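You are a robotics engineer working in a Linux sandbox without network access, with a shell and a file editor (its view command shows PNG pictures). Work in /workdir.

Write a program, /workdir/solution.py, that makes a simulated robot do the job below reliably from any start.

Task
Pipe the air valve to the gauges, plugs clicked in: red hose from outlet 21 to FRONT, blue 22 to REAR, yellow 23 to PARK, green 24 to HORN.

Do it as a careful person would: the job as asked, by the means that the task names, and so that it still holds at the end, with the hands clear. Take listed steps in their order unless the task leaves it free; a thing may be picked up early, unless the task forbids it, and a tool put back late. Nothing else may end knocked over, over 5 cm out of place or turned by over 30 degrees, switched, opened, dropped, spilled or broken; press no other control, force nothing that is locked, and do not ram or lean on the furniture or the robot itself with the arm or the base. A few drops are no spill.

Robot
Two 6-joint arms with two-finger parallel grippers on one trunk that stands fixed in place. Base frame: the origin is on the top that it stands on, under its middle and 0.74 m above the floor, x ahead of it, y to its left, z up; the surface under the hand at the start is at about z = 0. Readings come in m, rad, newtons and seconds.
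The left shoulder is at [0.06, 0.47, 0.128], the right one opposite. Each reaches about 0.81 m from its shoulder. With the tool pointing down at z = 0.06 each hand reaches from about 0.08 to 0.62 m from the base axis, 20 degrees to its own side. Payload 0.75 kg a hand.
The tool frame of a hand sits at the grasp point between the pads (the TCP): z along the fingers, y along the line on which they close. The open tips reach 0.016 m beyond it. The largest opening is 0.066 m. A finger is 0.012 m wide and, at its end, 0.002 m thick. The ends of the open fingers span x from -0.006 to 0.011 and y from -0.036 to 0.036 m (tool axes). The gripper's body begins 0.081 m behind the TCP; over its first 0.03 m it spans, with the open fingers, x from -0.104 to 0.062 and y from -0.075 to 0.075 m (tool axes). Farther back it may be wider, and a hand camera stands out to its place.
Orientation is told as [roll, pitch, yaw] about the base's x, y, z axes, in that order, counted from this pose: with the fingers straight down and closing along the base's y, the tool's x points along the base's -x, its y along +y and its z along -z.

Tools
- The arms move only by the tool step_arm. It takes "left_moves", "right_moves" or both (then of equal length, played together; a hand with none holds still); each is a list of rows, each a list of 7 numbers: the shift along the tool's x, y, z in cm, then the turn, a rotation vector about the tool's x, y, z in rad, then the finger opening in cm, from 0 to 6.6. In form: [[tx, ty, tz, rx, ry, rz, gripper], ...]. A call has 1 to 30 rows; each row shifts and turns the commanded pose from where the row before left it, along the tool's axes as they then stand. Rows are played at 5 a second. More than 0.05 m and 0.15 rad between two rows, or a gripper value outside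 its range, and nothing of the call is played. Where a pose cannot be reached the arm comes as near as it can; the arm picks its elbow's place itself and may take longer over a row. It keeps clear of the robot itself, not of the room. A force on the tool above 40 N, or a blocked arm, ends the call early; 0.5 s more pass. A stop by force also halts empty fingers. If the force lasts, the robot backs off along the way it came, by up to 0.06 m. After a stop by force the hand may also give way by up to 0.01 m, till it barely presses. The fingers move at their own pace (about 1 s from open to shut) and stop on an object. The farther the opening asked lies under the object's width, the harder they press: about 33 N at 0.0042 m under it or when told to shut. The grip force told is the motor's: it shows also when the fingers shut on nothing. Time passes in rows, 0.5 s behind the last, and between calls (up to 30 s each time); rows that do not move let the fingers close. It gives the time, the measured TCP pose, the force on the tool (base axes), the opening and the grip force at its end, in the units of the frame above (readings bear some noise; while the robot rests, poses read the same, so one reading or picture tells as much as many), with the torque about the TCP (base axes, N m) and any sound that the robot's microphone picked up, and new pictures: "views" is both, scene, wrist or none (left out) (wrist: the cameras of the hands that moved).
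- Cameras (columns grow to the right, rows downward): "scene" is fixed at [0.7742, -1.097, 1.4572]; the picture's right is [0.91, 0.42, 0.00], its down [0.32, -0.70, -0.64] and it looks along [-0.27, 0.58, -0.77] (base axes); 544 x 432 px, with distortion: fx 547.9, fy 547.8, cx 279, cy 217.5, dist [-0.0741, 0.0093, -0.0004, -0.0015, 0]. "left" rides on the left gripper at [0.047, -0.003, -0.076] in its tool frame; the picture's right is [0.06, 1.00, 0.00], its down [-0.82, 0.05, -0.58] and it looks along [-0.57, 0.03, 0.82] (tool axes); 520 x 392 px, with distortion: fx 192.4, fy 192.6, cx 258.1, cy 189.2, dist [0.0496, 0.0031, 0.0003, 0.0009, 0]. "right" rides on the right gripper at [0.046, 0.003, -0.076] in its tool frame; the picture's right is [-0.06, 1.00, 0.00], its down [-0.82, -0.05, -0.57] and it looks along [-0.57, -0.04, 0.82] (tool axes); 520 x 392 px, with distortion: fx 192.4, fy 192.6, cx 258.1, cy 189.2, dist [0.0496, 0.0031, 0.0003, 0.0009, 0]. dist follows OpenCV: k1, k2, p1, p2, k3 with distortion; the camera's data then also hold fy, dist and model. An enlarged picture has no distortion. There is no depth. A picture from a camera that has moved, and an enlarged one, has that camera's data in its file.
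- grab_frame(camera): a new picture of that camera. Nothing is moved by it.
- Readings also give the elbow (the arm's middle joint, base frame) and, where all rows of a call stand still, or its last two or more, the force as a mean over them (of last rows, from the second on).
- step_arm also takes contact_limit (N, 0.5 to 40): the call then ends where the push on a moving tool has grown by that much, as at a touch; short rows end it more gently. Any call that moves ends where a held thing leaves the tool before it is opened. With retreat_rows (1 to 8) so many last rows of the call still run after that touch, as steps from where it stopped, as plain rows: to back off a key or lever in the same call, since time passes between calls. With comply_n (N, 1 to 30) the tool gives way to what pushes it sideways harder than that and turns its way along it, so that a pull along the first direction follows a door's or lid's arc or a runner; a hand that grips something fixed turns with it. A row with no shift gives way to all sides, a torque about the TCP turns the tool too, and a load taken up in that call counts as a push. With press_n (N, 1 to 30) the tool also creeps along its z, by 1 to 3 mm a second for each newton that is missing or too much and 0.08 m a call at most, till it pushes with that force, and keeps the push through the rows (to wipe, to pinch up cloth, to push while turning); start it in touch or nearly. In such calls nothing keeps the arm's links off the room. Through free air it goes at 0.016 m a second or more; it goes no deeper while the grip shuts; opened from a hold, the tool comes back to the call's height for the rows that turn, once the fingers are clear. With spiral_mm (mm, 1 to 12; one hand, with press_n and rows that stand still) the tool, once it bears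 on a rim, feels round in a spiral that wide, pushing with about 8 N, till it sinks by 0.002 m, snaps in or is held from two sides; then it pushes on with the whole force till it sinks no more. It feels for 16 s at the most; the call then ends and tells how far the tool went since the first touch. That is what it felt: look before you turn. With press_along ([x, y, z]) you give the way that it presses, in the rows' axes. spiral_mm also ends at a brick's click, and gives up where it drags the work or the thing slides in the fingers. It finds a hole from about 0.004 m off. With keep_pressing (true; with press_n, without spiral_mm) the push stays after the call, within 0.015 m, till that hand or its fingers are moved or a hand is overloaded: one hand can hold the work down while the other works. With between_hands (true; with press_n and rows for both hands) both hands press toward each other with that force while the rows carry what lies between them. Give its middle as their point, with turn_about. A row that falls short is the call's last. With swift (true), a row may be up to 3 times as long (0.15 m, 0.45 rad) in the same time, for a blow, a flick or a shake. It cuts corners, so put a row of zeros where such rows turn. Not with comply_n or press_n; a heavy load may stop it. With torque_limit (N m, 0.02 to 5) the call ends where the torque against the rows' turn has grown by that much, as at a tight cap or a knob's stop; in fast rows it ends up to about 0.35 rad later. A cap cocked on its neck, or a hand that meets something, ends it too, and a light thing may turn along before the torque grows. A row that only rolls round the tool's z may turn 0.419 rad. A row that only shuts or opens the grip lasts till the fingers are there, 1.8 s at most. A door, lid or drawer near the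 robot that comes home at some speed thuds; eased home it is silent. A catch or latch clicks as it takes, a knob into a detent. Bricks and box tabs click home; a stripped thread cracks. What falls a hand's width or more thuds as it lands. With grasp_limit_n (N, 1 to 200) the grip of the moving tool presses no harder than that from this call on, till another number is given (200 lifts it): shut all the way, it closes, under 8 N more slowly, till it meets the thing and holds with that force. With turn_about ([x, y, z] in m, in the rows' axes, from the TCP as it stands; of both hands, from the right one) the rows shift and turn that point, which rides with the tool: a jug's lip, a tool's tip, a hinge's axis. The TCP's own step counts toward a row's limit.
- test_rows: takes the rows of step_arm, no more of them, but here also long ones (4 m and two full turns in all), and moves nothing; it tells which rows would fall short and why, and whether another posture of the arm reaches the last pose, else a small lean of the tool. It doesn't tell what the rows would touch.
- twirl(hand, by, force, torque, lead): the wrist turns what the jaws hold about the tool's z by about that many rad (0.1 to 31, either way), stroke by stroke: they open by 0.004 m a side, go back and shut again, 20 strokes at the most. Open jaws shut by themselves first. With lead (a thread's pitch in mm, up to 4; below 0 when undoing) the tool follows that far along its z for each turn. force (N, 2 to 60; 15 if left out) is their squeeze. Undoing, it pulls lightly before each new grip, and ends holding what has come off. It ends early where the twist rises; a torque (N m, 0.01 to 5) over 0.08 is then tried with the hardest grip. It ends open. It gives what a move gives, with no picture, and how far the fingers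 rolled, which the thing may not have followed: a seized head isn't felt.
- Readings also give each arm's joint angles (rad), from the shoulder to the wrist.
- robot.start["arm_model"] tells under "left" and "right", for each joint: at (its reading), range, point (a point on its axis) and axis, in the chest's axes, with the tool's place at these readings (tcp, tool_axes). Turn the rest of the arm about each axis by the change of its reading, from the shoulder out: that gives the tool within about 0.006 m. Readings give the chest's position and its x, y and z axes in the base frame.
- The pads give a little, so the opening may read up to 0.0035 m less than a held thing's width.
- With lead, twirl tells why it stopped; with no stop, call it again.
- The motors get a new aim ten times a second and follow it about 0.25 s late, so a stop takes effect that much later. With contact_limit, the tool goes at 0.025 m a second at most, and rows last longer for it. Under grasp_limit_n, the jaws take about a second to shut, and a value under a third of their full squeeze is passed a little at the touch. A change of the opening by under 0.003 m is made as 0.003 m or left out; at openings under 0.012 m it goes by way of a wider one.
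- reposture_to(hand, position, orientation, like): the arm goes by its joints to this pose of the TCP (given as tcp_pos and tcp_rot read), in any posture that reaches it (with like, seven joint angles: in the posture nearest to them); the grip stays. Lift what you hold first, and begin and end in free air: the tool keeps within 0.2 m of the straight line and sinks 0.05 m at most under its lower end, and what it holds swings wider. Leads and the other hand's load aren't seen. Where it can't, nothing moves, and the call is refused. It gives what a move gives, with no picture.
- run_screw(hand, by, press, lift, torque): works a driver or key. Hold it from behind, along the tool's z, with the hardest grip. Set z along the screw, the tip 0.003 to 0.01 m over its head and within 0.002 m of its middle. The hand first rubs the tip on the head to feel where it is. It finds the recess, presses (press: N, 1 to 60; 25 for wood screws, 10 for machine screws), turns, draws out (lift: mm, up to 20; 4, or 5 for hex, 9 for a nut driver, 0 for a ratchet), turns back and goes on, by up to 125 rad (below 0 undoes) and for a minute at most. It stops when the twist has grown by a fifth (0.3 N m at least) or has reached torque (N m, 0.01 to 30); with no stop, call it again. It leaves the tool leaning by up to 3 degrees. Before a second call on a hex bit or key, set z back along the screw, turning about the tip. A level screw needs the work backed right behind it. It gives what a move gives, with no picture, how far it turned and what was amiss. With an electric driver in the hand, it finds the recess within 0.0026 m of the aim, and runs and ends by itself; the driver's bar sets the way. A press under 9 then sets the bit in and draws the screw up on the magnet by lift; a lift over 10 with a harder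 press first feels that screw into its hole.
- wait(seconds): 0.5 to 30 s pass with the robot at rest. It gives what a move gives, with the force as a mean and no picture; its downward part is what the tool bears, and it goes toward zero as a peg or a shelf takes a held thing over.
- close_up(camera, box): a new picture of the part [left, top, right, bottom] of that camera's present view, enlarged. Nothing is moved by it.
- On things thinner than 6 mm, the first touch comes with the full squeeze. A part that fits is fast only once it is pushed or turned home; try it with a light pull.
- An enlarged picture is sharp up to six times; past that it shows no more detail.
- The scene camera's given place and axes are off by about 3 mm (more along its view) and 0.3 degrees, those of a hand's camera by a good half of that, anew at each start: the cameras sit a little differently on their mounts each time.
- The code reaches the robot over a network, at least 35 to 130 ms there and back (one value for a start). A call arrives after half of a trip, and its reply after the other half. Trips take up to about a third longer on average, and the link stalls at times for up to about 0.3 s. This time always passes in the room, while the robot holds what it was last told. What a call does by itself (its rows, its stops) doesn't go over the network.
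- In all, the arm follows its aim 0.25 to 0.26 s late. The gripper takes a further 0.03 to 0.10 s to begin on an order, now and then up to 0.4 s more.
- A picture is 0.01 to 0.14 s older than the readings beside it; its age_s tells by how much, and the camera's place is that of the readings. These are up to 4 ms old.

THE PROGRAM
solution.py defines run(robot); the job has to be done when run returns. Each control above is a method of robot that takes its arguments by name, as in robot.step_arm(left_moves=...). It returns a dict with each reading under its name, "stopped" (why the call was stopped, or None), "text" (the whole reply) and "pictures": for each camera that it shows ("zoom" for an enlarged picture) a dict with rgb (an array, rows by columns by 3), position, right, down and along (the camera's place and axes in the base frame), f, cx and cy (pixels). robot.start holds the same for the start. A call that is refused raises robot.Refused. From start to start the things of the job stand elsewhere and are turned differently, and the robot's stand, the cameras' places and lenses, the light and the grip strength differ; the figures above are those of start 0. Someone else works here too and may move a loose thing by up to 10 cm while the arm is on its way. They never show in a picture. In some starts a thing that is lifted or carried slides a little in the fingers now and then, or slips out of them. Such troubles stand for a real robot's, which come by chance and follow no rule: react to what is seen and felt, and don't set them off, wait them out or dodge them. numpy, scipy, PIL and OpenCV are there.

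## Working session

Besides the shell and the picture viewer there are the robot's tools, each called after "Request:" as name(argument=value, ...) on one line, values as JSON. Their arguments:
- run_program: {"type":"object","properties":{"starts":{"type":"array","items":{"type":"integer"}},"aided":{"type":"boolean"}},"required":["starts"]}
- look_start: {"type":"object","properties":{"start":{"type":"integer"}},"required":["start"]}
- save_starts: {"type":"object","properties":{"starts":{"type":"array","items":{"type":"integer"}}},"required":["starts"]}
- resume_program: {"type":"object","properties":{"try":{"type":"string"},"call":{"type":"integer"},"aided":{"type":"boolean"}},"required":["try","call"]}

Start 0 reads:
time_s: 0.0
left_tcp_pos: [0.3154, 0.16, 0.2637]
left_tcp_rot: [0.016, 0.014, -0.003]
left_wrist_force: [-0.8, 0.7, -0.9]
left_torque: [0.01, 0.01, -0.03]
left_width: 0.0659
left_grasp_force: 0.1
left_joint angles: [0.881, 0.173, 0.0, 1.23, 0.002, 1.759, 0.878]
left_elbow: [0.1299, 0.385, 0.413]
right_tcp_pos: [0.3349, -0.1093, 0.2372]
right_tcp_rot: [-0.015, 0.014, 0.01]
right_wrist_force: [0.4, 0.1, 0.3]
right_torque: [-0.01, 0.01, 0.02]
right_width: 0.0659
right_grasp_force: 0.2
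right_joint angles: [0.92, 0.363, 0.0, 1.044, 0.002, 1.758, 0.909]
right_elbow: [0.158, -0.3409, 0.3872]
chest position: [0.0, 0.0, 0.128]
chest axes: [[1.0, -0.0002, 0.0], [0.0002, 1.0, 0.0], [0.0, 0.0, 1.0]]
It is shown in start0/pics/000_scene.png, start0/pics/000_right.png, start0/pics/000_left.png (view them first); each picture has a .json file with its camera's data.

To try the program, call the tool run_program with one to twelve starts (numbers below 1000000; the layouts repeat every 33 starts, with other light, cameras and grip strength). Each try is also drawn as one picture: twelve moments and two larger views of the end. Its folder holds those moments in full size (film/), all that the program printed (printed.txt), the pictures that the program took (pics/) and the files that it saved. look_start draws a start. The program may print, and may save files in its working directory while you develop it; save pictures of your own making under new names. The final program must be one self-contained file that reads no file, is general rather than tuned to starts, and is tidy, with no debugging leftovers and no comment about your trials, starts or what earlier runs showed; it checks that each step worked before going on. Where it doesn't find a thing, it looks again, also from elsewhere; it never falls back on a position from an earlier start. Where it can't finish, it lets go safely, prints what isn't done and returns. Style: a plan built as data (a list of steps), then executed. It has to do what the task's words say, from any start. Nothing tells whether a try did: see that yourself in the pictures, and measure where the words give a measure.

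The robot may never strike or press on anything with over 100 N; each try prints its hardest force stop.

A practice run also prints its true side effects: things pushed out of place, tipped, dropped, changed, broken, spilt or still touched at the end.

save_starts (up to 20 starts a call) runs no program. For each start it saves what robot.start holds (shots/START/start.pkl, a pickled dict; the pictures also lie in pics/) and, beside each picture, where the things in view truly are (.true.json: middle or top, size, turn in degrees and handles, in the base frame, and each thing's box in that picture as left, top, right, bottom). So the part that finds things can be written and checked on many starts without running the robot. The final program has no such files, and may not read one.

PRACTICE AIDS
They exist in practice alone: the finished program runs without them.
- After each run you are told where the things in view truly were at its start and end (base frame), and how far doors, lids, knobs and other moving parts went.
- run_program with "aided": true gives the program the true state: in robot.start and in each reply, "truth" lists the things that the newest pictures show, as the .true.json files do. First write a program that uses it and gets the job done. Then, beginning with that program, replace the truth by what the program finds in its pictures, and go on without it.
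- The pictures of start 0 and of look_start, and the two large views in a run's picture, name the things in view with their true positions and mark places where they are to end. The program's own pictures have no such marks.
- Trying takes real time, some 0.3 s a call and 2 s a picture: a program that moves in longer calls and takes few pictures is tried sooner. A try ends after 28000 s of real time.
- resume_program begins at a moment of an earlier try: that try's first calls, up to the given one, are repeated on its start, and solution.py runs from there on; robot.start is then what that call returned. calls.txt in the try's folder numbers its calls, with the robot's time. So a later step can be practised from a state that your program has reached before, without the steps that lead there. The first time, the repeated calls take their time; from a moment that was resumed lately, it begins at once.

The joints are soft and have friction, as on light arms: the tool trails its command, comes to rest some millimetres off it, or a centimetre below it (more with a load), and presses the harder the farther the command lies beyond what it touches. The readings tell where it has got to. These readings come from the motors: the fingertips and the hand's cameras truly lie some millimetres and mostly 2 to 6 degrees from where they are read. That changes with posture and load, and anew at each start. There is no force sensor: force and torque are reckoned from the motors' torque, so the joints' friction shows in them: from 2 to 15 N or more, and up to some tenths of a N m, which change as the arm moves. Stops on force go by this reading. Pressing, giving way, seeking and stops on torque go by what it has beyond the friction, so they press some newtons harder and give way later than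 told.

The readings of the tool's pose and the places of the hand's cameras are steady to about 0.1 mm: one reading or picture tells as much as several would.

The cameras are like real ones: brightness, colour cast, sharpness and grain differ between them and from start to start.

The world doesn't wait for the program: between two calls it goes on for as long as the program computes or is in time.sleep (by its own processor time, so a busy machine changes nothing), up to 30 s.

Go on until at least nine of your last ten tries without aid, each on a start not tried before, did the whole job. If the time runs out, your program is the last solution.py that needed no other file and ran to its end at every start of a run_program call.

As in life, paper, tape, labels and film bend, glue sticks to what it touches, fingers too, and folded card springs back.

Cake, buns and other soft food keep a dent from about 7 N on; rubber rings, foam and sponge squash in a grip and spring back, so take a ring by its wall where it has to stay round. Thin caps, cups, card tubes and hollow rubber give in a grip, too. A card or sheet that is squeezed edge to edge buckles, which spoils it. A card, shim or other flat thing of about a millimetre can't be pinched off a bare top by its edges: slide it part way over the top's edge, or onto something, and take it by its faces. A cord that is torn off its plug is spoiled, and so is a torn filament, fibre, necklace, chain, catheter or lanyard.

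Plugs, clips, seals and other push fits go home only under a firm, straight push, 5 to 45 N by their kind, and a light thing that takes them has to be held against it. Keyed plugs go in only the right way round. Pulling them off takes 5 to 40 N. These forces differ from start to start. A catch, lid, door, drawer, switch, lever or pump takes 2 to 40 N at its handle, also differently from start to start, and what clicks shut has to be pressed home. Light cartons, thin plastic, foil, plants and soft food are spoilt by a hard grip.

```bash
cd /workdir; ls -laR . | head -50; cat start0/pics/*.json; nproc; free -g; python3 -c "import cv2, scipy, numpy; print(cv2.__version__, scipy.__version__, numpy.__version__)"; pip list 2>/dev/null
```

```text
.:
total 16
drwxr-xr-x  4 agent agent 4096 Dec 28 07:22 .
drwxr-xr-x 22 root  root  4096 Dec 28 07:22 ..
drwxr-xr-x  2 agent agent 4096 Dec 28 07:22 pics
drwxr-xr-x  3 agent agent 4096 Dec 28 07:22 start0

./pics:
total 8
drwxr-xr-x 2 agent agent 4096 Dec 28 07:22 .
drwxr-xr-x 4 agent agent 4096 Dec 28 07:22 ..

./start0:
total 12
drwxr-xr-x 3 agent agent 4096 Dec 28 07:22 .
drwxr-xr-x 4 agent agent 4096 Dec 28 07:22 ..
drwxr-xr-x 2 agent agent 4096 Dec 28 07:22 pics

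./start0/pics:
total 1028
drwxr-xr-x 2 agent agent   4096 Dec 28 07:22 .
drwxr-xr-x 3 agent agent   4096 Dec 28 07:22 ..
-rw-r--r-- 1 agent agent    274 Jan  1  1970 000_left.json
-rw-r--r-- 1 agent agent 328838 Jan  1  1970 000_left.png
-rw-r--r-- 1 agent agent    277 Jan  1  1970 000_right.json
-rw-r--r-- 1 agent agent 315780 Jan  1  1970 000_right.png
-rw-r--r-- 1 agent agent    276 Jan  1  1970 000_scene.json
-rw-r--r-- 1 agent agent 378505 Jan  1  1970 000_scene.png
{"position": [0.2697, 0.1562, 0.3412], "right": [-0.0552, 0.9984, 0.016], "down": [0.8247, 0.0366, 0.5643], "along": [0.5628, 0.0444, -0.8254], "f": 192.4, "cx": 258.1, "cy": 189.2, "fy": 192.6, "dist": [0.0496, 0.0031, 0.0003, 0.0009, 0], "model": "radial", "age_s": 0.023}{"position": [0.2894, -0.1057, 0.3136], "right": [0.0513, 0.9985, -0.0173], "down": [0.8251, -0.0326, 0.564], "along": [0.5627, -0.0432, -0.8256], "f": 192.4, "cx": 258.1, "cy": 189.2, "fy": 192.6, "dist": [0.0496, 0.0031, 0.0003, 0.0009, 0], "model": "radial", "age_s": 0.049}{"position": [0.7742, -1.097, 1.4572], "right": [0.9074, 0.4203, 0.0], "down": [0.3241, -0.6996, -0.6368], "along": [-0.2676, 0.5778, -0.771], "f": 547.9, "cx": 279.0, "cy": 217.5, "fy": 547.8, "dist": [-0.0741, 0.0093, -0.0004, -0.0015, 0], "model": "radial", "age_s": 0.067}2
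               total        used        free      shared  buff/cache   available
Mem:               3           0           3           0           0           3
Swap:              0           0           0
4.12.0 1.16.1 2.3.5
```

View /workdir/start0/pics/000_scene.png

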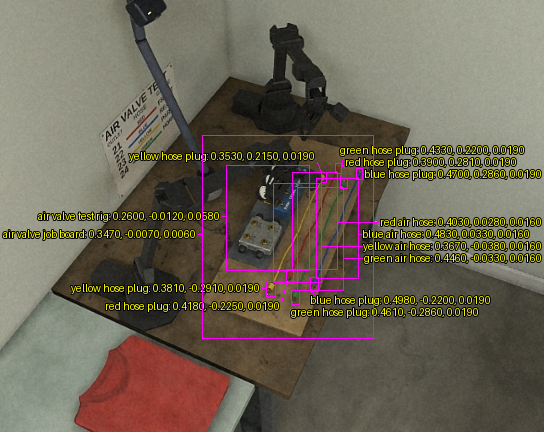

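View /workdir/start0/pics/000_right.png

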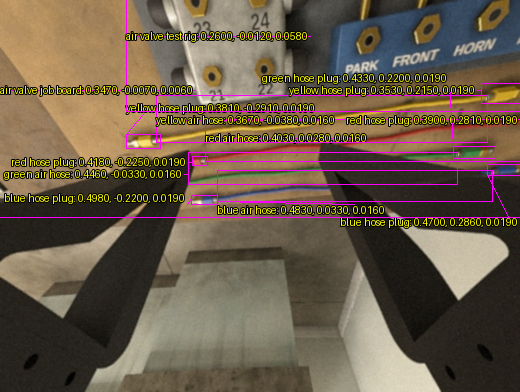

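View /workdir/start0/pics/000_left.png

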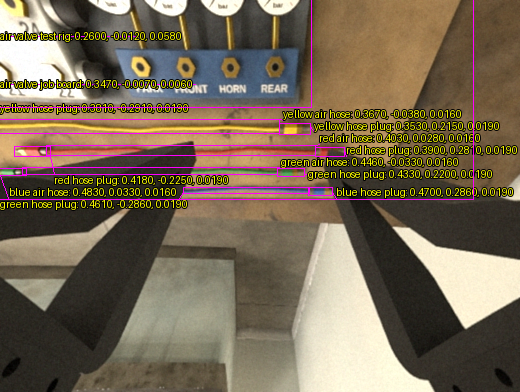

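Request:
save_starts(starts=[0,1,2,3,4,5,6,7,8,9,10,11,12,13,14,15,16,17,18,19])

```text
shots/0: start.pkl, pics/000_scene.true.json, pics/000_right.true.json, pics/000_left.true.json
shots/1: start.pkl, pics/000_scene.true.json, pics/000_right.true.json, pics/000_left.true.json
shots/2: start.pkl, pics/000_scene.true.json, pics/000_right.true.json, pics/000_left.true.json
shots/3: start.pkl, pics/000_scene.true.json, pics/000_right.true.json, pics/000_left.true.json
shots/4: start.pkl, pics/000_scene.true.json, pics/000_right.true.json, pics/000_left.true.json
shots/5: start.pkl, pics/000_scene.true.json, pics/000_right.true.json, pics/000_left.true.json
shots/6: start.pkl, pics/000_scene.true.json, pics/000_right.true.json, pics/000_left.true.json
shots/7: start.pkl, pics/000_scene.true.json, pics/000_right.true.json, pics/000_left.true.json
shots/8: start.pkl, pics/000_scene.true.json, pics/000_right.true.json, pics/000_left.true.json
shots/9: start.pkl, pics/000_scene.true.json, pics/000_right.true.json, pics/000_left.true.json
shots/10: start.pkl, pics/000_scene.true.json, pics/000_right.true.json, pics/000_left.true.json
shots/11: start.pkl, pics/000_scene.true.json, pics/000_right.true.json, pics/000_left.true.json
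shots/12: start.pkl, pics/000_scene.true.json, pics/000_right.true.json, pics/000_left.true.json
shots/13: start.pkl, pics/000_scene.true.json, pics/000_right.true.json, pics/000_left.true.json
shots/14: start.pkl, pics/000_scene.true.json, pics/000_right.true.json, pics/000_left.true.json
shots/15: start.pkl, pics/000_scene.true.json, pics/000_right.true.json, pics/000_left.true.json
shots/16: start.pkl, pics/000_scene.true.json, pics/000_right.true.json, pics/000_left.true.json
shots/17: start.pkl, pics/000_scene.true.json, pics/000_right.true.json, pics/000_left.true.json
shots/18: start.pkl, pics/000_scene.true.json, pics/000_right.true.json, pics/000_left.true.json
shots/19: start.pkl, pics/000_scene.true.json, pics/000_right.true.json, pics/000_left.true.json
```

```bash
cd /workdir; ls -la shots/0 shots/0/pics; cat shots/0/pics/000_scene.true.json; echo; python3 -c "
import pickle
s=pickle.load(open('shots/0/start.pkl','rb'))
for k,v in s.items():
    if k=='pictures':
        for c,p in v.items(): print(c,{a:(b if a!='rgb' else b.shape) for a,b in p.items()})
    else: print(k,repr(v))
"
```

```text
shots/0:
total 1900
drwxr-xr-x  3 agent agent    4096 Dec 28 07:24 .
drwxr-xr-x 22 agent agent    4096 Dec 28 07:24 ..
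drwxr-xr-x  2 agent agent    4096 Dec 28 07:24 pics
-rw-r--r--  1 agent agent 1933019 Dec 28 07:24 start.pkl

shots/0/pics:
total 1044
drwxr-xr-x 2 agent agent   4096 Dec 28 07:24 .
drwxr-xr-x 3 agent agent   4096 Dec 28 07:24 ..
-rw-r--r-- 1 agent agent    274 Jan  1  1970 000_left.json
-rw-r--r-- 1 agent agent 332565 Jan  1  1970 000_left.png
-rw-r--r-- 1 agent agent   2614 Jan  1  1970 000_left.true.json
-rw-r--r-- 1 agent agent    277 Jan  1  1970 000_right.json
-rw-r--r-- 1 agent agent 313079 Jan  1  1970 000_right.png
-rw-r--r-- 1 agent agent   2617 Jan  1  1970 000_right.true.json
-rw-r--r-- 1 agent agent    276 Jan  1  1970 000_scene.json
-rw-r--r-- 1 agent agent 381969 Jan  1  1970 000_scene.png
-rw-r--r-- 1 agent agent   2648 Jan  1  1970 000_scene.true.json
{"time_s": 0.0, "things": [{"name": "red air hose", "centre": [0.403, 0.028, 0.016], "corners": [[0.416, -0.202, 0.019], [0.391, 0.259, 0.019], [0.391, 0.259, 0.019], [0.416, -0.202, 0.019]], "top_z": 0.019, "box": [292, 172, 337, 269]}, {"name": "red hose plug", "centre": [0.418, -0.225, 0.019], "size": [0.015, 0.017, 0.049], "yaw": -86.0, "tilt": 91, "foot_top_z": [0.012, 0.027], "box": [286, 269, 293, 283]}, {"name": "red hose plug", "centre": [0.39, 0.281, 0.019], "size": [0.015, 0.017, 0.049], "yaw": -85.0, "tilt": 91, "foot_top_z": [0.012, 0.027], "box": [335, 163, 341, 173]}, {"name": "blue air hose", "centre": [0.483, 0.033, 0.016], "corners": [[0.496, -0.198, 0.019], [0.471, 0.263, 0.019], [0.471, 0.263, 0.019], [0.496, -0.198, 0.019]], "top_z": 0.019, "box": [316, 178, 358, 278]}, {"name": "blue hose plug", "centre": [0.498, -0.22, 0.019], "size": [0.015, 0.017, 0.049], "yaw": -86.0, "tilt": 91, "foot_top_z": [0.012, 0.027], "box": [310, 277, 318, 291]}, {"name": "blue hose plug", "centre": [0.47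, 0.286, 0.019], "size": [0.015, 0.017, 0.049], "yaw": -85.0, "tilt": 91, "foot_top_z": [0.012, 0.027], "box": [356, 168, 362, 179]}, {"name": "yellow air hose", "centre": [0.367, -0.038, 0.016], "corners": [[0.38, -0.268, 0.019], [0.355, 0.193, 0.019], [0.355, 0.193, 0.019], [0.38, -0.268, 0.019]], "top_z": 0.019, "box": [273, 183, 321, 282]}, {"name": "yellow hose plug", "centre": [0.381, -0.291, 0.019], "size": [0.015, 0.017, 0.049], "yaw": -86.0, "tilt": 91, "foot_top_z": [0.012, 0.027], "box": [266, 281, 275, 296]}, {"name": "yellow hose plug", "centre": [0.353, 0.215, 0.019], "size": [0.015, 0.017, 0.049], "yaw": -85.0, "tilt": 91, "foot_top_z": [0.012, 0.027], "box": [321, 172, 326, 182]}, {"name": "green air hose", "centre": [0.446, -0.033, 0.016], "corners": [[0.46, -0.264, 0.019], [0.434, 0.197, 0.019], [0.434, 0.197, 0.019], [0.46, -0.264, 0.019]], "top_z": 0.019, "box": [297, 187, 343, 290]}, {"name": "green hose plug", "centre": [0.461, -0.286, 0.019], "size": [0.015, 0.017, 0.049], "yaw": -86.0, "tilt": 91, "foot_top_z": [0.012, 0.027], "box": [291, 290, 299, 304]}, {"name": "green hose plug", "centre": [0.433, 0.22, 0.019], "size": [0.015, 0.017, 0.049], "yaw": -85.0, "tilt": 91, "foot_top_z": [0.012, 0.027], "box": [340, 178, 347, 188]}, {"name": "air valve test rig", "centre": [0.26, -0.012, 0.058], "size": [0.45, 0.14, 0.091], "yaw": 93.0, "tilt": 0, "foot_top_z": [0.012, 0.103], "box": [226, 165, 309, 270]}, {"name": "air valve job board", "centre": [0.347, -0.007, 0.006], "size": [0.8, 0.32, 0.012], "yaw": 93.0, "tilt": 0, "foot_top_z": [0.0, 0.012], "box": [202, 135, 373, 338]}]}
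stopped None
text 'time_s: 0.0\nleft_tcp_pos: [0.3154, 0.16, 0.2637]\nleft_tcp_rot: [0.016, 0.014, -0.003]\nleft_wrist_force: [-0.8, 0.7, -0.9]\nleft_torque: [0.01, 0.01, -0.03]\nleft_width: 0.0659\nleft_grasp_force: 0.1\nleft_joint angles: [0.881, 0.173, 0.0, 1.23, 0.002, 1.759, 0.878]\nleft_elbow: [0.1299, 0.385, 0.413]\nright_tcp_pos: [0.3349, -0.1093, 0.2372]\nright_tcp_rot: [-0.015, 0.014, 0.01]\nright_wrist_force: [0.4, 0.1, 0.3]\nright_torque: [-0.01, 0.01, 0.02]\nright_width: 0.0659\nright_grasp_force: 0.2\nright_joint angles: [0.92, 0.363, 0.0, 1.044, 0.002, 1.758, 0.909]\nright_elbow: [0.158, -0.3409, 0.3872]\nchest position: [0.0, 0.0, 0.128]\nchest axes: [[1.0, -0.0002, 0.0], [0.0002, 1.0, 0.0], [0.0, 0.0, 1.0]]'
time_s 0.0
left_tcp_pos [0.3154, 0.16, 0.2637]
left_tcp_rot [0.016, 0.014, -0.003]
left_wrist_force [-0.8, 0.7, -0.9]
left_torque [0.01, 0.01, -0.03]
left_width 0.0659
left_grasp_force 0.1
left_joint angles [0.881, 0.173, 0.0, 1.23, 0.002, 1.759, 0.878]
left_elbow [0.1299, 0.385, 0.413]
right_tcp_pos [0.3349, -0.1093, 0.2372]
right_tcp_rot [-0.015, 0.014, 0.01]
right_wrist_force [0.4, 0.1, 0.3]
right_torque [-0.01, 0.01, 0.02]
right_width 0.0659
right_grasp_force 0.2
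right_joint angles [0.92, 0.363, 0.0, 1.044, 0.002, 1.758, 0.909]
right_elbow [0.158, -0.3409, 0.3872]
chest position [0.0, 0.0, 0.128]
chest axes [[1.0, -0.0002, 0.0], [0.0002, 1.0, 0.0], [0.0, 0.0, 1.0]]
scene {'position': array([ 0.7742, -1.097 ,  1.4572]), 'right': array([0.9074, 0.4203, 0.    ]), 'down': array([ 0.3241, -0.6996, -0.6368]), 'along': array([-0.2676,  0.5778, -0.771 ]), 'f': 547.9, 'cx': 279.0, 'cy': 217.5, 'fy': 547.8, 'dist': array([-0.0741,  0.0093, -0.0004, -0.0015,  0.    ]), 'model': 'radial', 'age_s': 0.067, 'rgb': (432, 544, 3)}
right {'position': array([ 0.2894, -0.1057,  0.3136]), 'right': array([ 0.0513,  0.9985, -0.0173]), 'down': array([ 0.8251, -0.0326,  0.564 ]), 'along': array([ 0.5627, -0.0432, -0.8256]), 'f': 192.4, 'cx': 258.1, 'cy': 189.2, 'fy': 192.6, 'dist': array([0.0496, 0.0031, 0.0003, 0.0009, 0.    ]), 'model': 'radial', 'age_s': 0.049, 'rgb': (392, 520, 3)}
left {'position': array([0.2697, 0.1562, 0.3412]), 'right': array([-0.0552,  0.9984,  0.016 ]), 'down': array([0.8247, 0.0366, 0.5643]), 'along': array([ 0.5628,  0.0444, -0.8254]), 'f': 192.4, 'cx': 258.1, 'cy': 189.2, 'fy': 192.6, 'dist': array([0.0496, 0.0031, 0.0003, 0.0009, 0.    ]), 'model': 'radial', 'age_s': 0.023, 'rgb': (392, 520, 3)}
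arm_model {'left': {'at': [0.88104, 0.17191, 0.0, 1.23063, 0.00105, 1.75999, 0.87738], 'range': [[-3.05433, 3.05433], [-1.81514, 1.22173], [0.0, 0.0], [0.03491, 3.10669], [-3.05433, 3.05433], [-1.8326, 2.19911], [-3.05433, 3.05433]], 'point': [[0.06, 0.47, -0.048], [0.06, 0.47, 0.0], [0.06, 0.47, 0.0], [0.13, 0.3851, 0.2854], [0.2555, 0.233, 0.3189], [0.3182, 0.157, 0.3357], [0.3167, 0.1586, 0.2309]], 'axis': [[0.0, 0.0, -1.0], [0.7714, 0.6363, 0.0], [0.0, 0.0, 0.0], [0.7714, 0.6363, 0.0], [-0.6273, 0.7605, -0.1675], [0.7715, 0.6362, -0.001], [0.0141, -0.0156, 0.9998]], 'slides': [False, False, False, False, False, False, False], 'tcp': [0.3154, 0.1601, 0.136], 'tool_axes': [[-0.9999, 0.003, 0.0134], [0.0032, 0.9999, 0.0155], [-0.0133, 0.0156, -0.9998]]}, 'right': {'at': [0.91909, 0.36233, 0.0, 1.04336, 0.00175, 1.75772, 0.90862], 'range': [[-3.05433, 3.05433], [-1.81514, 1.22173], [0.0, 0.0], [0.03491, 3.10669], [-3.05433, 3.05433], [-1.8326, 2.19911], [-3.05433, 3.05433]], 'point': [[0.06, -0.47, -0.048], [0.06, -0.47, 0.0], [0.06, -0.47, 0.0], [0.1583, -0.3412, 0.2594], [0.2779, -0.1843, 0.2923], [0.3378, -0.1059, 0.3088], [0.3362, -0.1076, 0.204]], 'axis': [[0.0, 0.0, 1.0], [-0.795, 0.6066, 0.0], [0.0, 0.0, 0.0], [-0.795, 0.6066, 0.0], [0.5983, 0.7842, 0.1644], [-0.7952, 0.6063, 0.0018], [-0.0146, -0.0163, -0.9998]], 'slides': [False, False, False, False, False, False, False], 'tcp': [0.3349, -0.1092, 0.1091], 'tool_axes': [[-0.9999, -0.0099, 0.014], [-0.0102, 0.9998, -0.0162], [-0.0138, -0.0163, -0.9998]]}}
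```

Request:
save_starts(starts=[20,21,22,23,24,25,26,27,28,29,30,31,32])

```text
shots/20: start.pkl, pics/000_scene.true.json, pics/000_right.true.json, pics/000_left.true.json
shots/21: start.pkl, pics/000_scene.true.json, pics/000_right.true.json, pics/000_left.true.json
shots/22: start.pkl, pics/000_scene.true.json, pics/000_right.true.json, pics/000_left.true.json
shots/23: start.pkl, pics/000_scene.true.json, pics/000_right.true.json, pics/000_left.true.json
shots/24: start.pkl, pics/000_scene.true.json, pics/000_right.true.json, pics/000_left.true.json
shots/25: start.pkl, pics/000_scene.true.json, pics/000_right.true.json, pics/000_left.true.json
shots/26: start.pkl, pics/000_scene.true.json, pics/000_right.true.json, pics/000_left.true.json
shots/27: start.pkl, pics/000_scene.true.json, pics/000_right.true.json, pics/000_left.true.json
shots/28: start.pkl, pics/000_scene.true.json, pics/000_right.true.json, pics/000_left.true.json
shots/29: start.pkl, pics/000_scene.true.json, pics/000_right.true.json, pics/000_left.true.json
shots/30: start.pkl, pics/000_scene.true.json, pics/000_right.true.json, pics/000_left.true.json
shots/31: start.pkl, pics/000_scene.true.json, pics/000_right.true.json, pics/000_left.true.json
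shots/32: start.pkl, pics/000_scene.true.json, pics/000_right.true.json, pics/000_left.true.json
```

```bash
cd /workdir; mkdir -p dev view; cat > dev/mont.py <<'EOF'
import sys, cv2, numpy as np
def montage(files, cols, out, scale=1.0):
    ims=[cv2.imread(f) if isinstance(f,str) else f for f in files]
    h=max(i.shape[0] for i in ims); w=max(i.shape[1] for i in ims)
    rows=(len(ims)+cols-1)//cols
    M=np.zeros((rows*h,cols*w,3),np.uint8)
    for k,i in enumerate(ims):
        r,c=divmod(k,cols); M[r*h:r*h+i.shape[0],c*w:c*w+i.shape[1]]=i
        if isinstance(files[k],str): cv2.putText(M,files[k][-28:],(c*w+3,r*h+h-6),0,0.45,(0,255,255),1)
    if scale!=1: M=cv2.resize(M,None,fx=scale,fy=scale,interpolation=cv2.INTER_AREA if scale<1 else cv2.INTER_CUBIC)
    cv2.imwrite(out,M)
if __name__=='__main__':
    montage(sys.argv[4:],int(sys.argv[2]),sys.argv[1],float(sys.argv[3]))
EOF
python3 dev/mont.py view/a.png 3 1 $(for s in 0 1 2 3; do echo shots/$s/pics/000_scene.png shots/$s/pics/000_right.png shots/$s/pics/000_left.png; done)
python3 - <<'EOF'
import json,pickle
for s in range(20):
    t=json.load(open(f'/workdir/shots/{s}/pics/000_scene.true.json'))['things']
    st=pickle.load(open(f'/workdir/shots/{s}/start.pkl','rb'))
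    print(s,[(x['name'][-8:],x['centre'],x['yaw'],x['size']) for x in t if x['name'].startswith('air')], st['pictures']['scene']['position'], st['chest position'])
    print('    ',[(x['name'][0],x['centre'][:2],x['yaw']) for x in t if 'plug' in x['name']])
EOF
```

```text
0 [('test rig', [0.26, -0.012, 0.058], 93.0, [0.45, 0.14, 0.091]), ('ob board', [0.347, -0.007, 0.006], 93.0, [0.8, 0.32, 0.012])] [ 0.7742 -1.097   1.4572] [0.0, 0.0, 0.128]
     [('r', [0.418, -0.225], -86.0), ('r', [0.39, 0.281], -85.0), ('b', [0.498, -0.22], -86.0), ('b', [0.47, 0.286], -85.0), ('y', [0.381, -0.291], -86.0), ('y', [0.353, 0.215], -85.0), ('g', [0.461, -0.286], -86.0), ('g', [0.433, 0.22], -85.0)]
1 [('test rig', [0.241, 0.056, 0.058], 87.0, [0.45, 0.14, 0.091]), ('ob board', [0.329, 0.052, 0.006], 87.0, [0.8, 0.32, 0.012])] [ 0.6216 -0.9102  1.0642] [-0.0002, -0.0, 0.1281]
     [('r', [0.376, -0.173], -92.0), ('r', [0.401, 0.334], -91.0), ('b', [0.455, -0.177], -92.0), ('b', [0.481, 0.33], -92.0), ('y', [0.332, -0.235], -92.0), ('y', [0.358, 0.272], -91.0), ('g', [0.412, -0.239], -92.0), ('g', [0.438, 0.268], -91.0)]
2 [('test rig', [0.255, -0.086, 0.058], 91.0, [0.45, 0.14, 0.091]), ('ob board', [0.343, -0.085, 0.006], 91.0, [0.8, 0.32, 0.012])] [ 0.2793 -0.9669  0.7245] [0.0001, 0.0, 0.128]
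     [('r', [0.404, -0.306], -89.0), ('r', [0.397, 0.201], -88.0), ('b', [0.484, -0.305], -88.0), ('b', [0.477, 0.202], -88.0), ('y', [0.364, -0.37], -89.0), ('y', [0.358, 0.137], -88.0), ('g', [0.444, -0.369], -89.0), ('g', [0.438, 0.138], -88.0)]
3 [('test rig', [0.246, 0.043, 0.058], 88.0, [0.45, 0.14, 0.091]), ('ob board', [0.333, 0.039, 0.006], 88.0, [0.8, 0.32, 0.012])] [ 0.7763 -1.8172  1.3402] [0.0, 0.0, 0.1279]
     [('r', [0.383, -0.184], -92.0), ('r', [0.403, 0.322], -91.0), ('b', [0.463, -0.187], -91.0), ('y', [0.34, -0.247], -92.0), ('y', [0.36, 0.26], -91.0), ('g', [0.42, -0.25], -92.0), ('g', [0.44, 0.257], -91.0)]
4 [('test rig', [0.259, -0.085, 0.058], 96.0, [0.45, 0.14, 0.091]), ('ob board', [0.346, -0.075, 0.006], 96.0, [0.8, 0.32, 0.012])] [0.6163 0.4354 1.0114] [0.0001, -0.0, 0.1281]
     [('r', [0.429, -0.289], -83.0), ('r', [0.372, 0.215], -82.0), ('b', [0.508, -0.28], -82.0), ('b', [0.451, 0.224], -82.0), ('y', [0.396, -0.357], -83.0), ('y', [0.339, 0.147], -82.0), ('g', [0.476, -0.348], -83.0), ('g', [0.419, 0.156], -82.0)]
5 [('test rig', [0.269, -0.04, 0.058], 89.0, [0.45, 0.14, 0.091]), ('ob board', [0.357, -0.041, 0.006], 89.0, [0.8, 0.32, 0.012])] [0.6656 0.4877 0.9559] [0.0003, 0.0, 0.1278]
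     [('r', [0.412, -0.263], -90.0), ('r', [0.419, 0.244], -89.0), ('b', [0.492, -0.265], -90.0), ('b', [0.499, 0.242], -89.0), ('y', [0.371, -0.327], -90.0), ('y', [0.378, 0.18], -89.0), ('g', [0.451, -0.328], -90.0), ('g', [0.458, 0.179], -89.0)]
6 [('test rig', [0.247, -0.001, 0.058], 92.0, [0.45, 0.14, 0.091]), ('ob board', [0.335, 0.002, 0.006], 92.0, [0.8, 0.32, 0.012])] [ 0.38   -1.1224  0.9203] [0.0001, -0.0001, 0.1281]
     [('r', [0.401, -0.218], -87.0), ('r', [0.383, 0.289], -86.0), ('b', [0.481, -0.215], -87.0), ('b', [0.463, 0.292], -87.0), ('y', [0.363, -0.283], -87.0), ('y', [0.345, 0.224], -87.0), ('g', [0.443, -0.28], -87.0), ('g', [0.425, 0.227], -86.0)]
7 [('test rig', [0.264, -0.028, 0.058], 92.0, [0.45, 0.14, 0.091]), ('ob board', [0.352, -0.024, 0.006], 92.0, [0.8, 0.32, 0.012])] [ 0.5896 -0.6985  0.8586] [0.0001, 0.0001, 0.128]
     [('r', [0.42, -0.243], -87.0), ('r', [0.398, 0.263], -86.0), ('b', [0.5, -0.24], -86.0), ('b', [0.478, 0.267], -86.0), ('y', [0.383, -0.309], -87.0), ('y', [0.361, 0.198], -86.0), ('g', [0.462, -0.306], -87.0), ('g', [0.441, 0.201], -86.0)]
8 [('test rig', [0.233, -0.068, 0.058], 91.0, [0.45, 0.14, 0.091]), ('ob board', [0.321, -0.067, 0.006], 91.0, [0.8, 0.32, 0.012])] [ 0.7901 -0.6111  0.8751] [0.0, 0.0001, 0.128]
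     [('r', [0.383, -0.287], -88.0), ('r', [0.375, 0.22], -87.0), ('b', [0.463, -0.286], -88.0), ('b', [0.455, 0.221], -88.0), ('y', [0.344, -0.352], -88.0), ('y', [0.336, 0.155], -88.0), ('g', [0.424, -0.351], -88.0), ('g', [0.416, 0.156], -88.0)]
9 [('test rig', [0.22, -0.052, 0.058], 93.0, [0.45, 0.14, 0.091]), ('ob board', [0.308, -0.047, 0.006], 93.0, [0.8, 0.32, 0.012])] [ 0.8473 -1.1267  1.4052] [-0.0, 0.0002, 0.128]
     [('r', [0.377, -0.266], -86.0), ('r', [0.351, 0.241], -85.0), ('b', [0.457, -0.262], -86.0), ('b', [0.431, 0.245], -86.0), ('y', [0.34, -0.332], -86.0), ('y', [0.315, 0.175], -86.0), ('g', [0.42, -0.328], -86.0), ('g', [0.395, 0.179], -86.0)]
10 [('test rig', [0.237, 0.154, 0.058], 89.0, [0.45, 0.14, 0.091]), ('ob board', [0.325, 0.153, 0.006], 89.0, [0.8, 0.32, 0.012])] [ 0.7775 -0.3531  0.9323] [-0.0002, 0.0, 0.128]
     [('r', [0.379, -0.07], -90.0), ('r', [0.387, 0.437], -89.0), ('b', [0.459, -0.071], -90.0), ('b', [0.467, 0.436], -89.0), ('y', [0.338, -0.133], -90.0), ('y', [0.346, 0.374], -89.0), ('g', [0.418, -0.134], -90.0), ('g', [0.426, 0.372], -89.0)]
11 [('test rig', [0.23, -0.014, 0.058], 94.0, [0.45, 0.14, 0.091]), ('ob board', [0.317, -0.008, 0.006], 94.0, [0.8, 0.32, 0.012])] [ 0.7017 -0.9064  1.0576] [0.0, -0.0001, 0.1281]
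     [('r', [0.389, -0.226], -86.0), ('r', [0.357, 0.28], -85.0), ('b', [0.469, -0.22], -85.0), ('b', [0.437, 0.286], -85.0), ('y', [0.353, -0.292], -86.0), ('y', [0.321, 0.214], -85.0), ('g', [0.433, -0.287], -86.0), ('g', [0.401, 0.219], -85.0)]
12 [('test rig', [0.255, 0.008, 0.058], 88.0, [0.45, 0.14, 0.091]), ('ob board', [0.343, 0.005, 0.006], 88.0, [0.8, 0.32, 0.012])] [ 0.7286 -0.5747  0.8564] [0.0001, 0.0001, 0.1278]
     [('r', [0.394, -0.218], -91.0), ('r', [0.411, 0.289], -90.0), ('b', [0.474, -0.221], -91.0), ('b', [0.491, 0.286], -91.0), ('y', [0.352, -0.281], -91.0), ('y', [0.369, 0.226], -91.0), ('g', [0.432, -0.283], -91.0), ('g', [0.449, 0.223], -90.0)]
13 [('test rig', [0.25, 0.158, 0.058], 83.0, [0.45, 0.14, 0.091]), ('ob board', [0.337, 0.147, 0.006], 83.0, [0.8, 0.32, 0.012])] [ 0.5743 -0.6616  0.7563] [-0.0001, -0.0, 0.128]
     [('r', [0.368, -0.08], -96.0), ('r', [0.429, 0.424], -95.0), ('b', [0.448, -0.089], -96.0), ('b', [0.508, 0.414], -95.0), ('y', [0.321, -0.138], -96.0), ('y', [0.381, 0.365], -95.0), ('g', [0.4, -0.148], -96.0), ('g', [0.461, 0.355], -95.0)]
14 [('test rig', [0.238, 0.119, 0.058], 87.0, [0.45, 0.14, 0.091]), ('ob board', [0.326, 0.115, 0.006], 87.0, [0.8, 0.32, 0.012])] [ 0.4785 -0.9722  0.9969] [-0.0, 0.0, 0.128]
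     [('r', [0.374, -0.109], -92.0), ('r', [0.397, 0.398], -91.0), ('b', [0.454, -0.112], -92.0), ('b', [0.477, 0.394], -91.0), ('y', [0.331, -0.171], -92.0), ('y', [0.354, 0.336], -91.0), ('g', [0.411, -0.174], -92.0), ('g', [0.434, 0.332], -91.0)]
15 [('test rig', [0.254, -0.078, 0.058], 95.0, [0.45, 0.14, 0.091]), ('ob board', [0.342, -0.069, 0.006], 95.0, [0.8, 0.32, 0.012])] [ 0.2785 -0.8671  0.8229] [-0.0001, 0.0003, 0.128]
     [('r', [0.42, -0.285], -84.0), ('r', [0.373, 0.22], -83.0), ('b', [0.5, -0.277], -84.0), ('b', [0.453, 0.228], -83.0), ('y', [0.387, -0.352], -84.0), ('y', [0.339, 0.153], -83.0), ('g', [0.466, -0.345], -84.0), ('g', [0.419, 0.16], -83.0)]
16 [('test rig', [0.263, -0.071, 0.058], 90.0, [0.45, 0.14, 0.091]), ('ob board', [0.351, -0.072, 0.006], 90.0, [0.8, 0.32, 0.012])] [ 0.6876 -1.3671  1.3291] [0.0001, 0.0001, 0.1279]
     [('r', [0.409, -0.293], -89.0), ('r', [0.409, 0.214], -88.0), ('b', [0.489, -0.293], -89.0), ('b', [0.489, 0.214], -89.0), ('y', [0.369, -0.357], -89.0), ('y', [0.369, 0.15], -89.0), ('g', [0.449, -0.357], -89.0), ('g', [0.449, 0.15], -88.0)]
17 [('test rig', [0.235, -0.037, 0.058], 92.0, [0.45, 0.14, 0.091]), ('ob board', [0.322, -0.034, 0.006], 92.0, [0.8, 0.32, 0.012])] [ 0.7987 -0.6122  0.8152] [0.0001, 0.0001, 0.128]
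     [('r', [0.388, -0.253], -87.0), ('r', [0.37, 0.254], -86.0), ('b', [0.468, -0.25], -87.0), ('b', [0.45, 0.257], -87.0), ('y', [0.351, -0.318], -87.0), ('y', [0.333, 0.188], -87.0), ('g', [0.431, -0.315], -87.0), ('g', [0.413, 0.191], -86.0)]
18 [('test rig', [0.251, 0.045, 0.058], 88.0, [0.45, 0.14, 0.091]), ('ob board', [0.339, 0.041, 0.006], 88.0, [0.8, 0.32, 0.012])] [ 0.3069 -0.7909  0.7353] [-0.0002, 0.0001, 0.128]
     [('r', [0.388, -0.183], -92.0), ('r', [0.408, 0.324], -91.0), ('b', [0.468, -0.186], -91.0), ('b', [0.488, 0.321], -91.0), ('y', [0.345, -0.245], -92.0), ('y', [0.366, 0.262], -91.0), ('g', [0.425, -0.248], -92.0), ('g', [0.446, 0.258], -91.0)]
19 [('test rig', [0.287, -0.035, 0.058], 90.0, [0.45, 0.14, 0.091]), ('ob board', [0.375, -0.035, 0.006], 90.0, [0.8, 0.32, 0.012])] [ 0.9745 -0.8834  0.9788] [-0.0001, -0.0001, 0.1279]
     [('r', [0.432, -0.257], -90.0), ('r', [0.435, 0.25], -89.0), ('b', [0.512, -0.257], -89.0), ('b', [0.515, 0.25], -89.0), ('y', [0.392, -0.321], -90.0), ('y', [0.394, 0.186], -89.0), ('g', [0.472, -0.321], -90.0), ('g', [0.474, 0.186], -89.0)]
```

View /workdir/view/a.png

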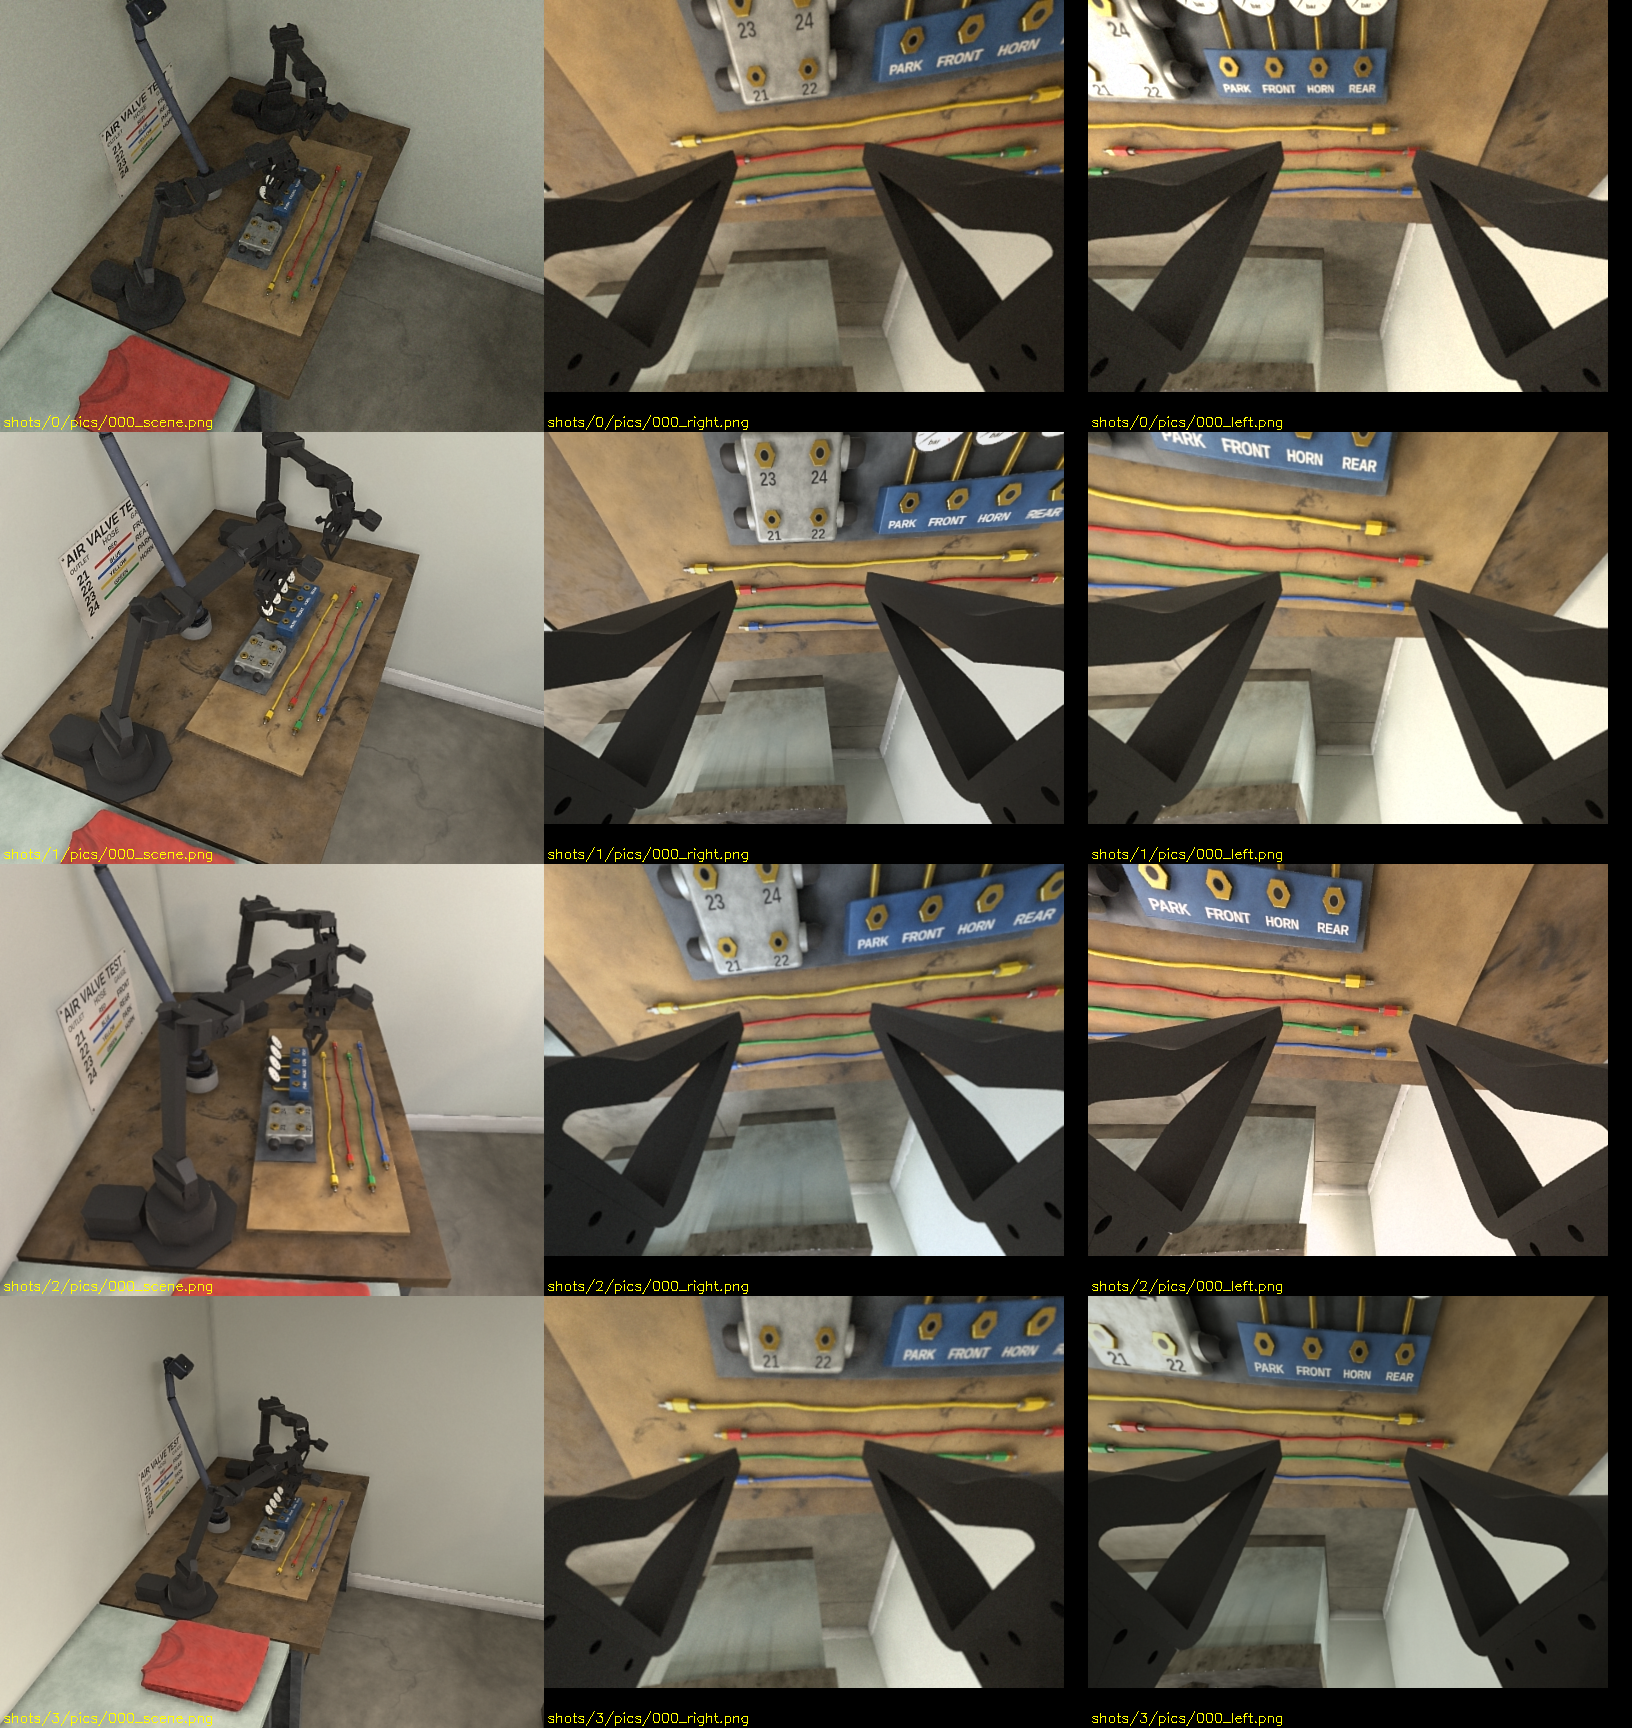

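```bash
cd /workdir; python3 - <<'EOF'
import sys; sys.path.insert(0,'dev')
from mont import *
ims=[]
for s in range(33):
    a=cv2.imread(f'shots/{s}/pics/000_right.png')[:200]; b=cv2.imread(f'shots/{s}/pics/000_left.png')[:200]
    c=np.hstack([a,b]); cv2.putText(c,str(s),(3,190),0,0.8,(0,255,255),2); ims.append(c)
montage(ims[4:20],2,'view/a.png'); montage(ims[20:],2,'view/b.png')
import json,pickle
for s in range(20,33):
    t=json.load(open(f'/workdir/shots/{s}/pics/000_scene.true.json'))['things']
    st=pickle.load(open(f'/workdir/shots/{s}/start.pkl','rb'))
    print(s,[(x['name'][-8:],x['centre'],x['yaw']) for x in t if x['name'].startswith('air')], st['pictures']['scene']['position'], st['left_tcp_pos'],st['right_tcp_pos'])
EOF
```

```text
20 [('test rig', [0.253, 0.054, 0.058], 91.0), ('ob board', [0.341, 0.055, 0.006], 91.0)] [ 1.0867 -1.6551  1.3894] [0.3142, 0.1615, 0.2385] [0.3327, -0.1141, 0.2376]
21 [('test rig', [0.239, -0.037, 0.058], 94.0), ('ob board', [0.327, -0.031, 0.006], 94.0)] [ 0.3703 -0.6385  0.9872] [0.3133, 0.1628, 0.238] [0.3321, -0.1159, 0.2379]
22 [('test rig', [0.232, -0.041, 0.058], 95.0), ('ob board', [0.32, -0.034, 0.006], 95.0)] [ 0.5885 -0.5098  1.0156] [0.3177, 0.1542, 0.2377] [0.3221, -0.1434, 0.2377]
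23 [('test rig', [0.257, 0.004, 0.058], 88.0), ('ob board', [0.345, 0.002, 0.006], 88.0)] [ 0.3332 -0.8629  0.6897] [0.3193, 0.1531, 0.2821] [0.2738, -0.0883, 0.269]
24 [('test rig', [0.265, 0.135, 0.058], 86.0), ('ob board', [0.353, 0.128, 0.006], 86.0)] [ 0.2899 -0.7671  0.6938] [0.3183, 0.1535, 0.2377] [0.2782, -0.0726, 0.2729]
25 [('test rig', [0.261, -0.024, 0.058], 92.0), ('ob board', [0.349, -0.021, 0.006], 92.0)] [ 1.0141 -1.1795  1.27  ] [0.3302, 0.125, 0.2373] [0.3164, -0.1557, 0.2381]
26 [('test rig', [0.272, 0.015, 0.058], 91.0), ('ob board', [0.36, 0.018, 0.006], 91.0)] [0.672  0.4682 0.9767] [0.3081, 0.1744, 0.2386] [0.3233, -0.1409, 0.261]
27 [('test rig', [0.276, 0.077, 0.058], 94.0), ('ob board', [0.364, 0.083, 0.006], 94.0)] [ 0.7271 -0.6185  0.7358] [0.314, 0.1622, 0.2379] [0.3327, -0.1153, 0.2376]
28 [('test rig', [0.262, -0.043, 0.058], 87.0), ('ob board', [0.35, -0.047, 0.006], 87.0)] [ 0.9283 -0.996   0.9161] [0.3167, 0.1583, 0.2733] [0.3158, -0.1564, 0.2378]
29 [('test rig', [0.273, -0.019, 0.058], 90.0), ('ob board', [0.361, -0.02, 0.006], 90.0)] [ 0.752  -0.5602  0.8821] [0.3262, 0.137, 0.2628] [0.3334, -0.1128, 0.2372]
30 [('test rig', [0.253, -0.037, 0.058], 96.0), ('ob board', [0.341, -0.028, 0.006], 96.0)] [ 0.5685 -1.513   1.0588] [0.3265, 0.1357, 0.2727] [0.3373, -0.0989, 0.2371]
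31 [('test rig', [0.25, 0.024, 0.058], 89.0), ('ob board', [0.338, 0.023, 0.006], 89.0)] [0.6451 0.4741 0.9875] [0.3267, 0.1336, 0.2376] [0.337, -0.1001, 0.2369]
32 [('test rig', [0.272, -0.05, 0.058], 89.0), ('ob board', [0.36, -0.051, 0.006], 89.0)] [ 0.3323 -0.9345  0.6929] [0.322, 0.1465, 0.276] [0.3364, -0.1032, 0.2374]
```

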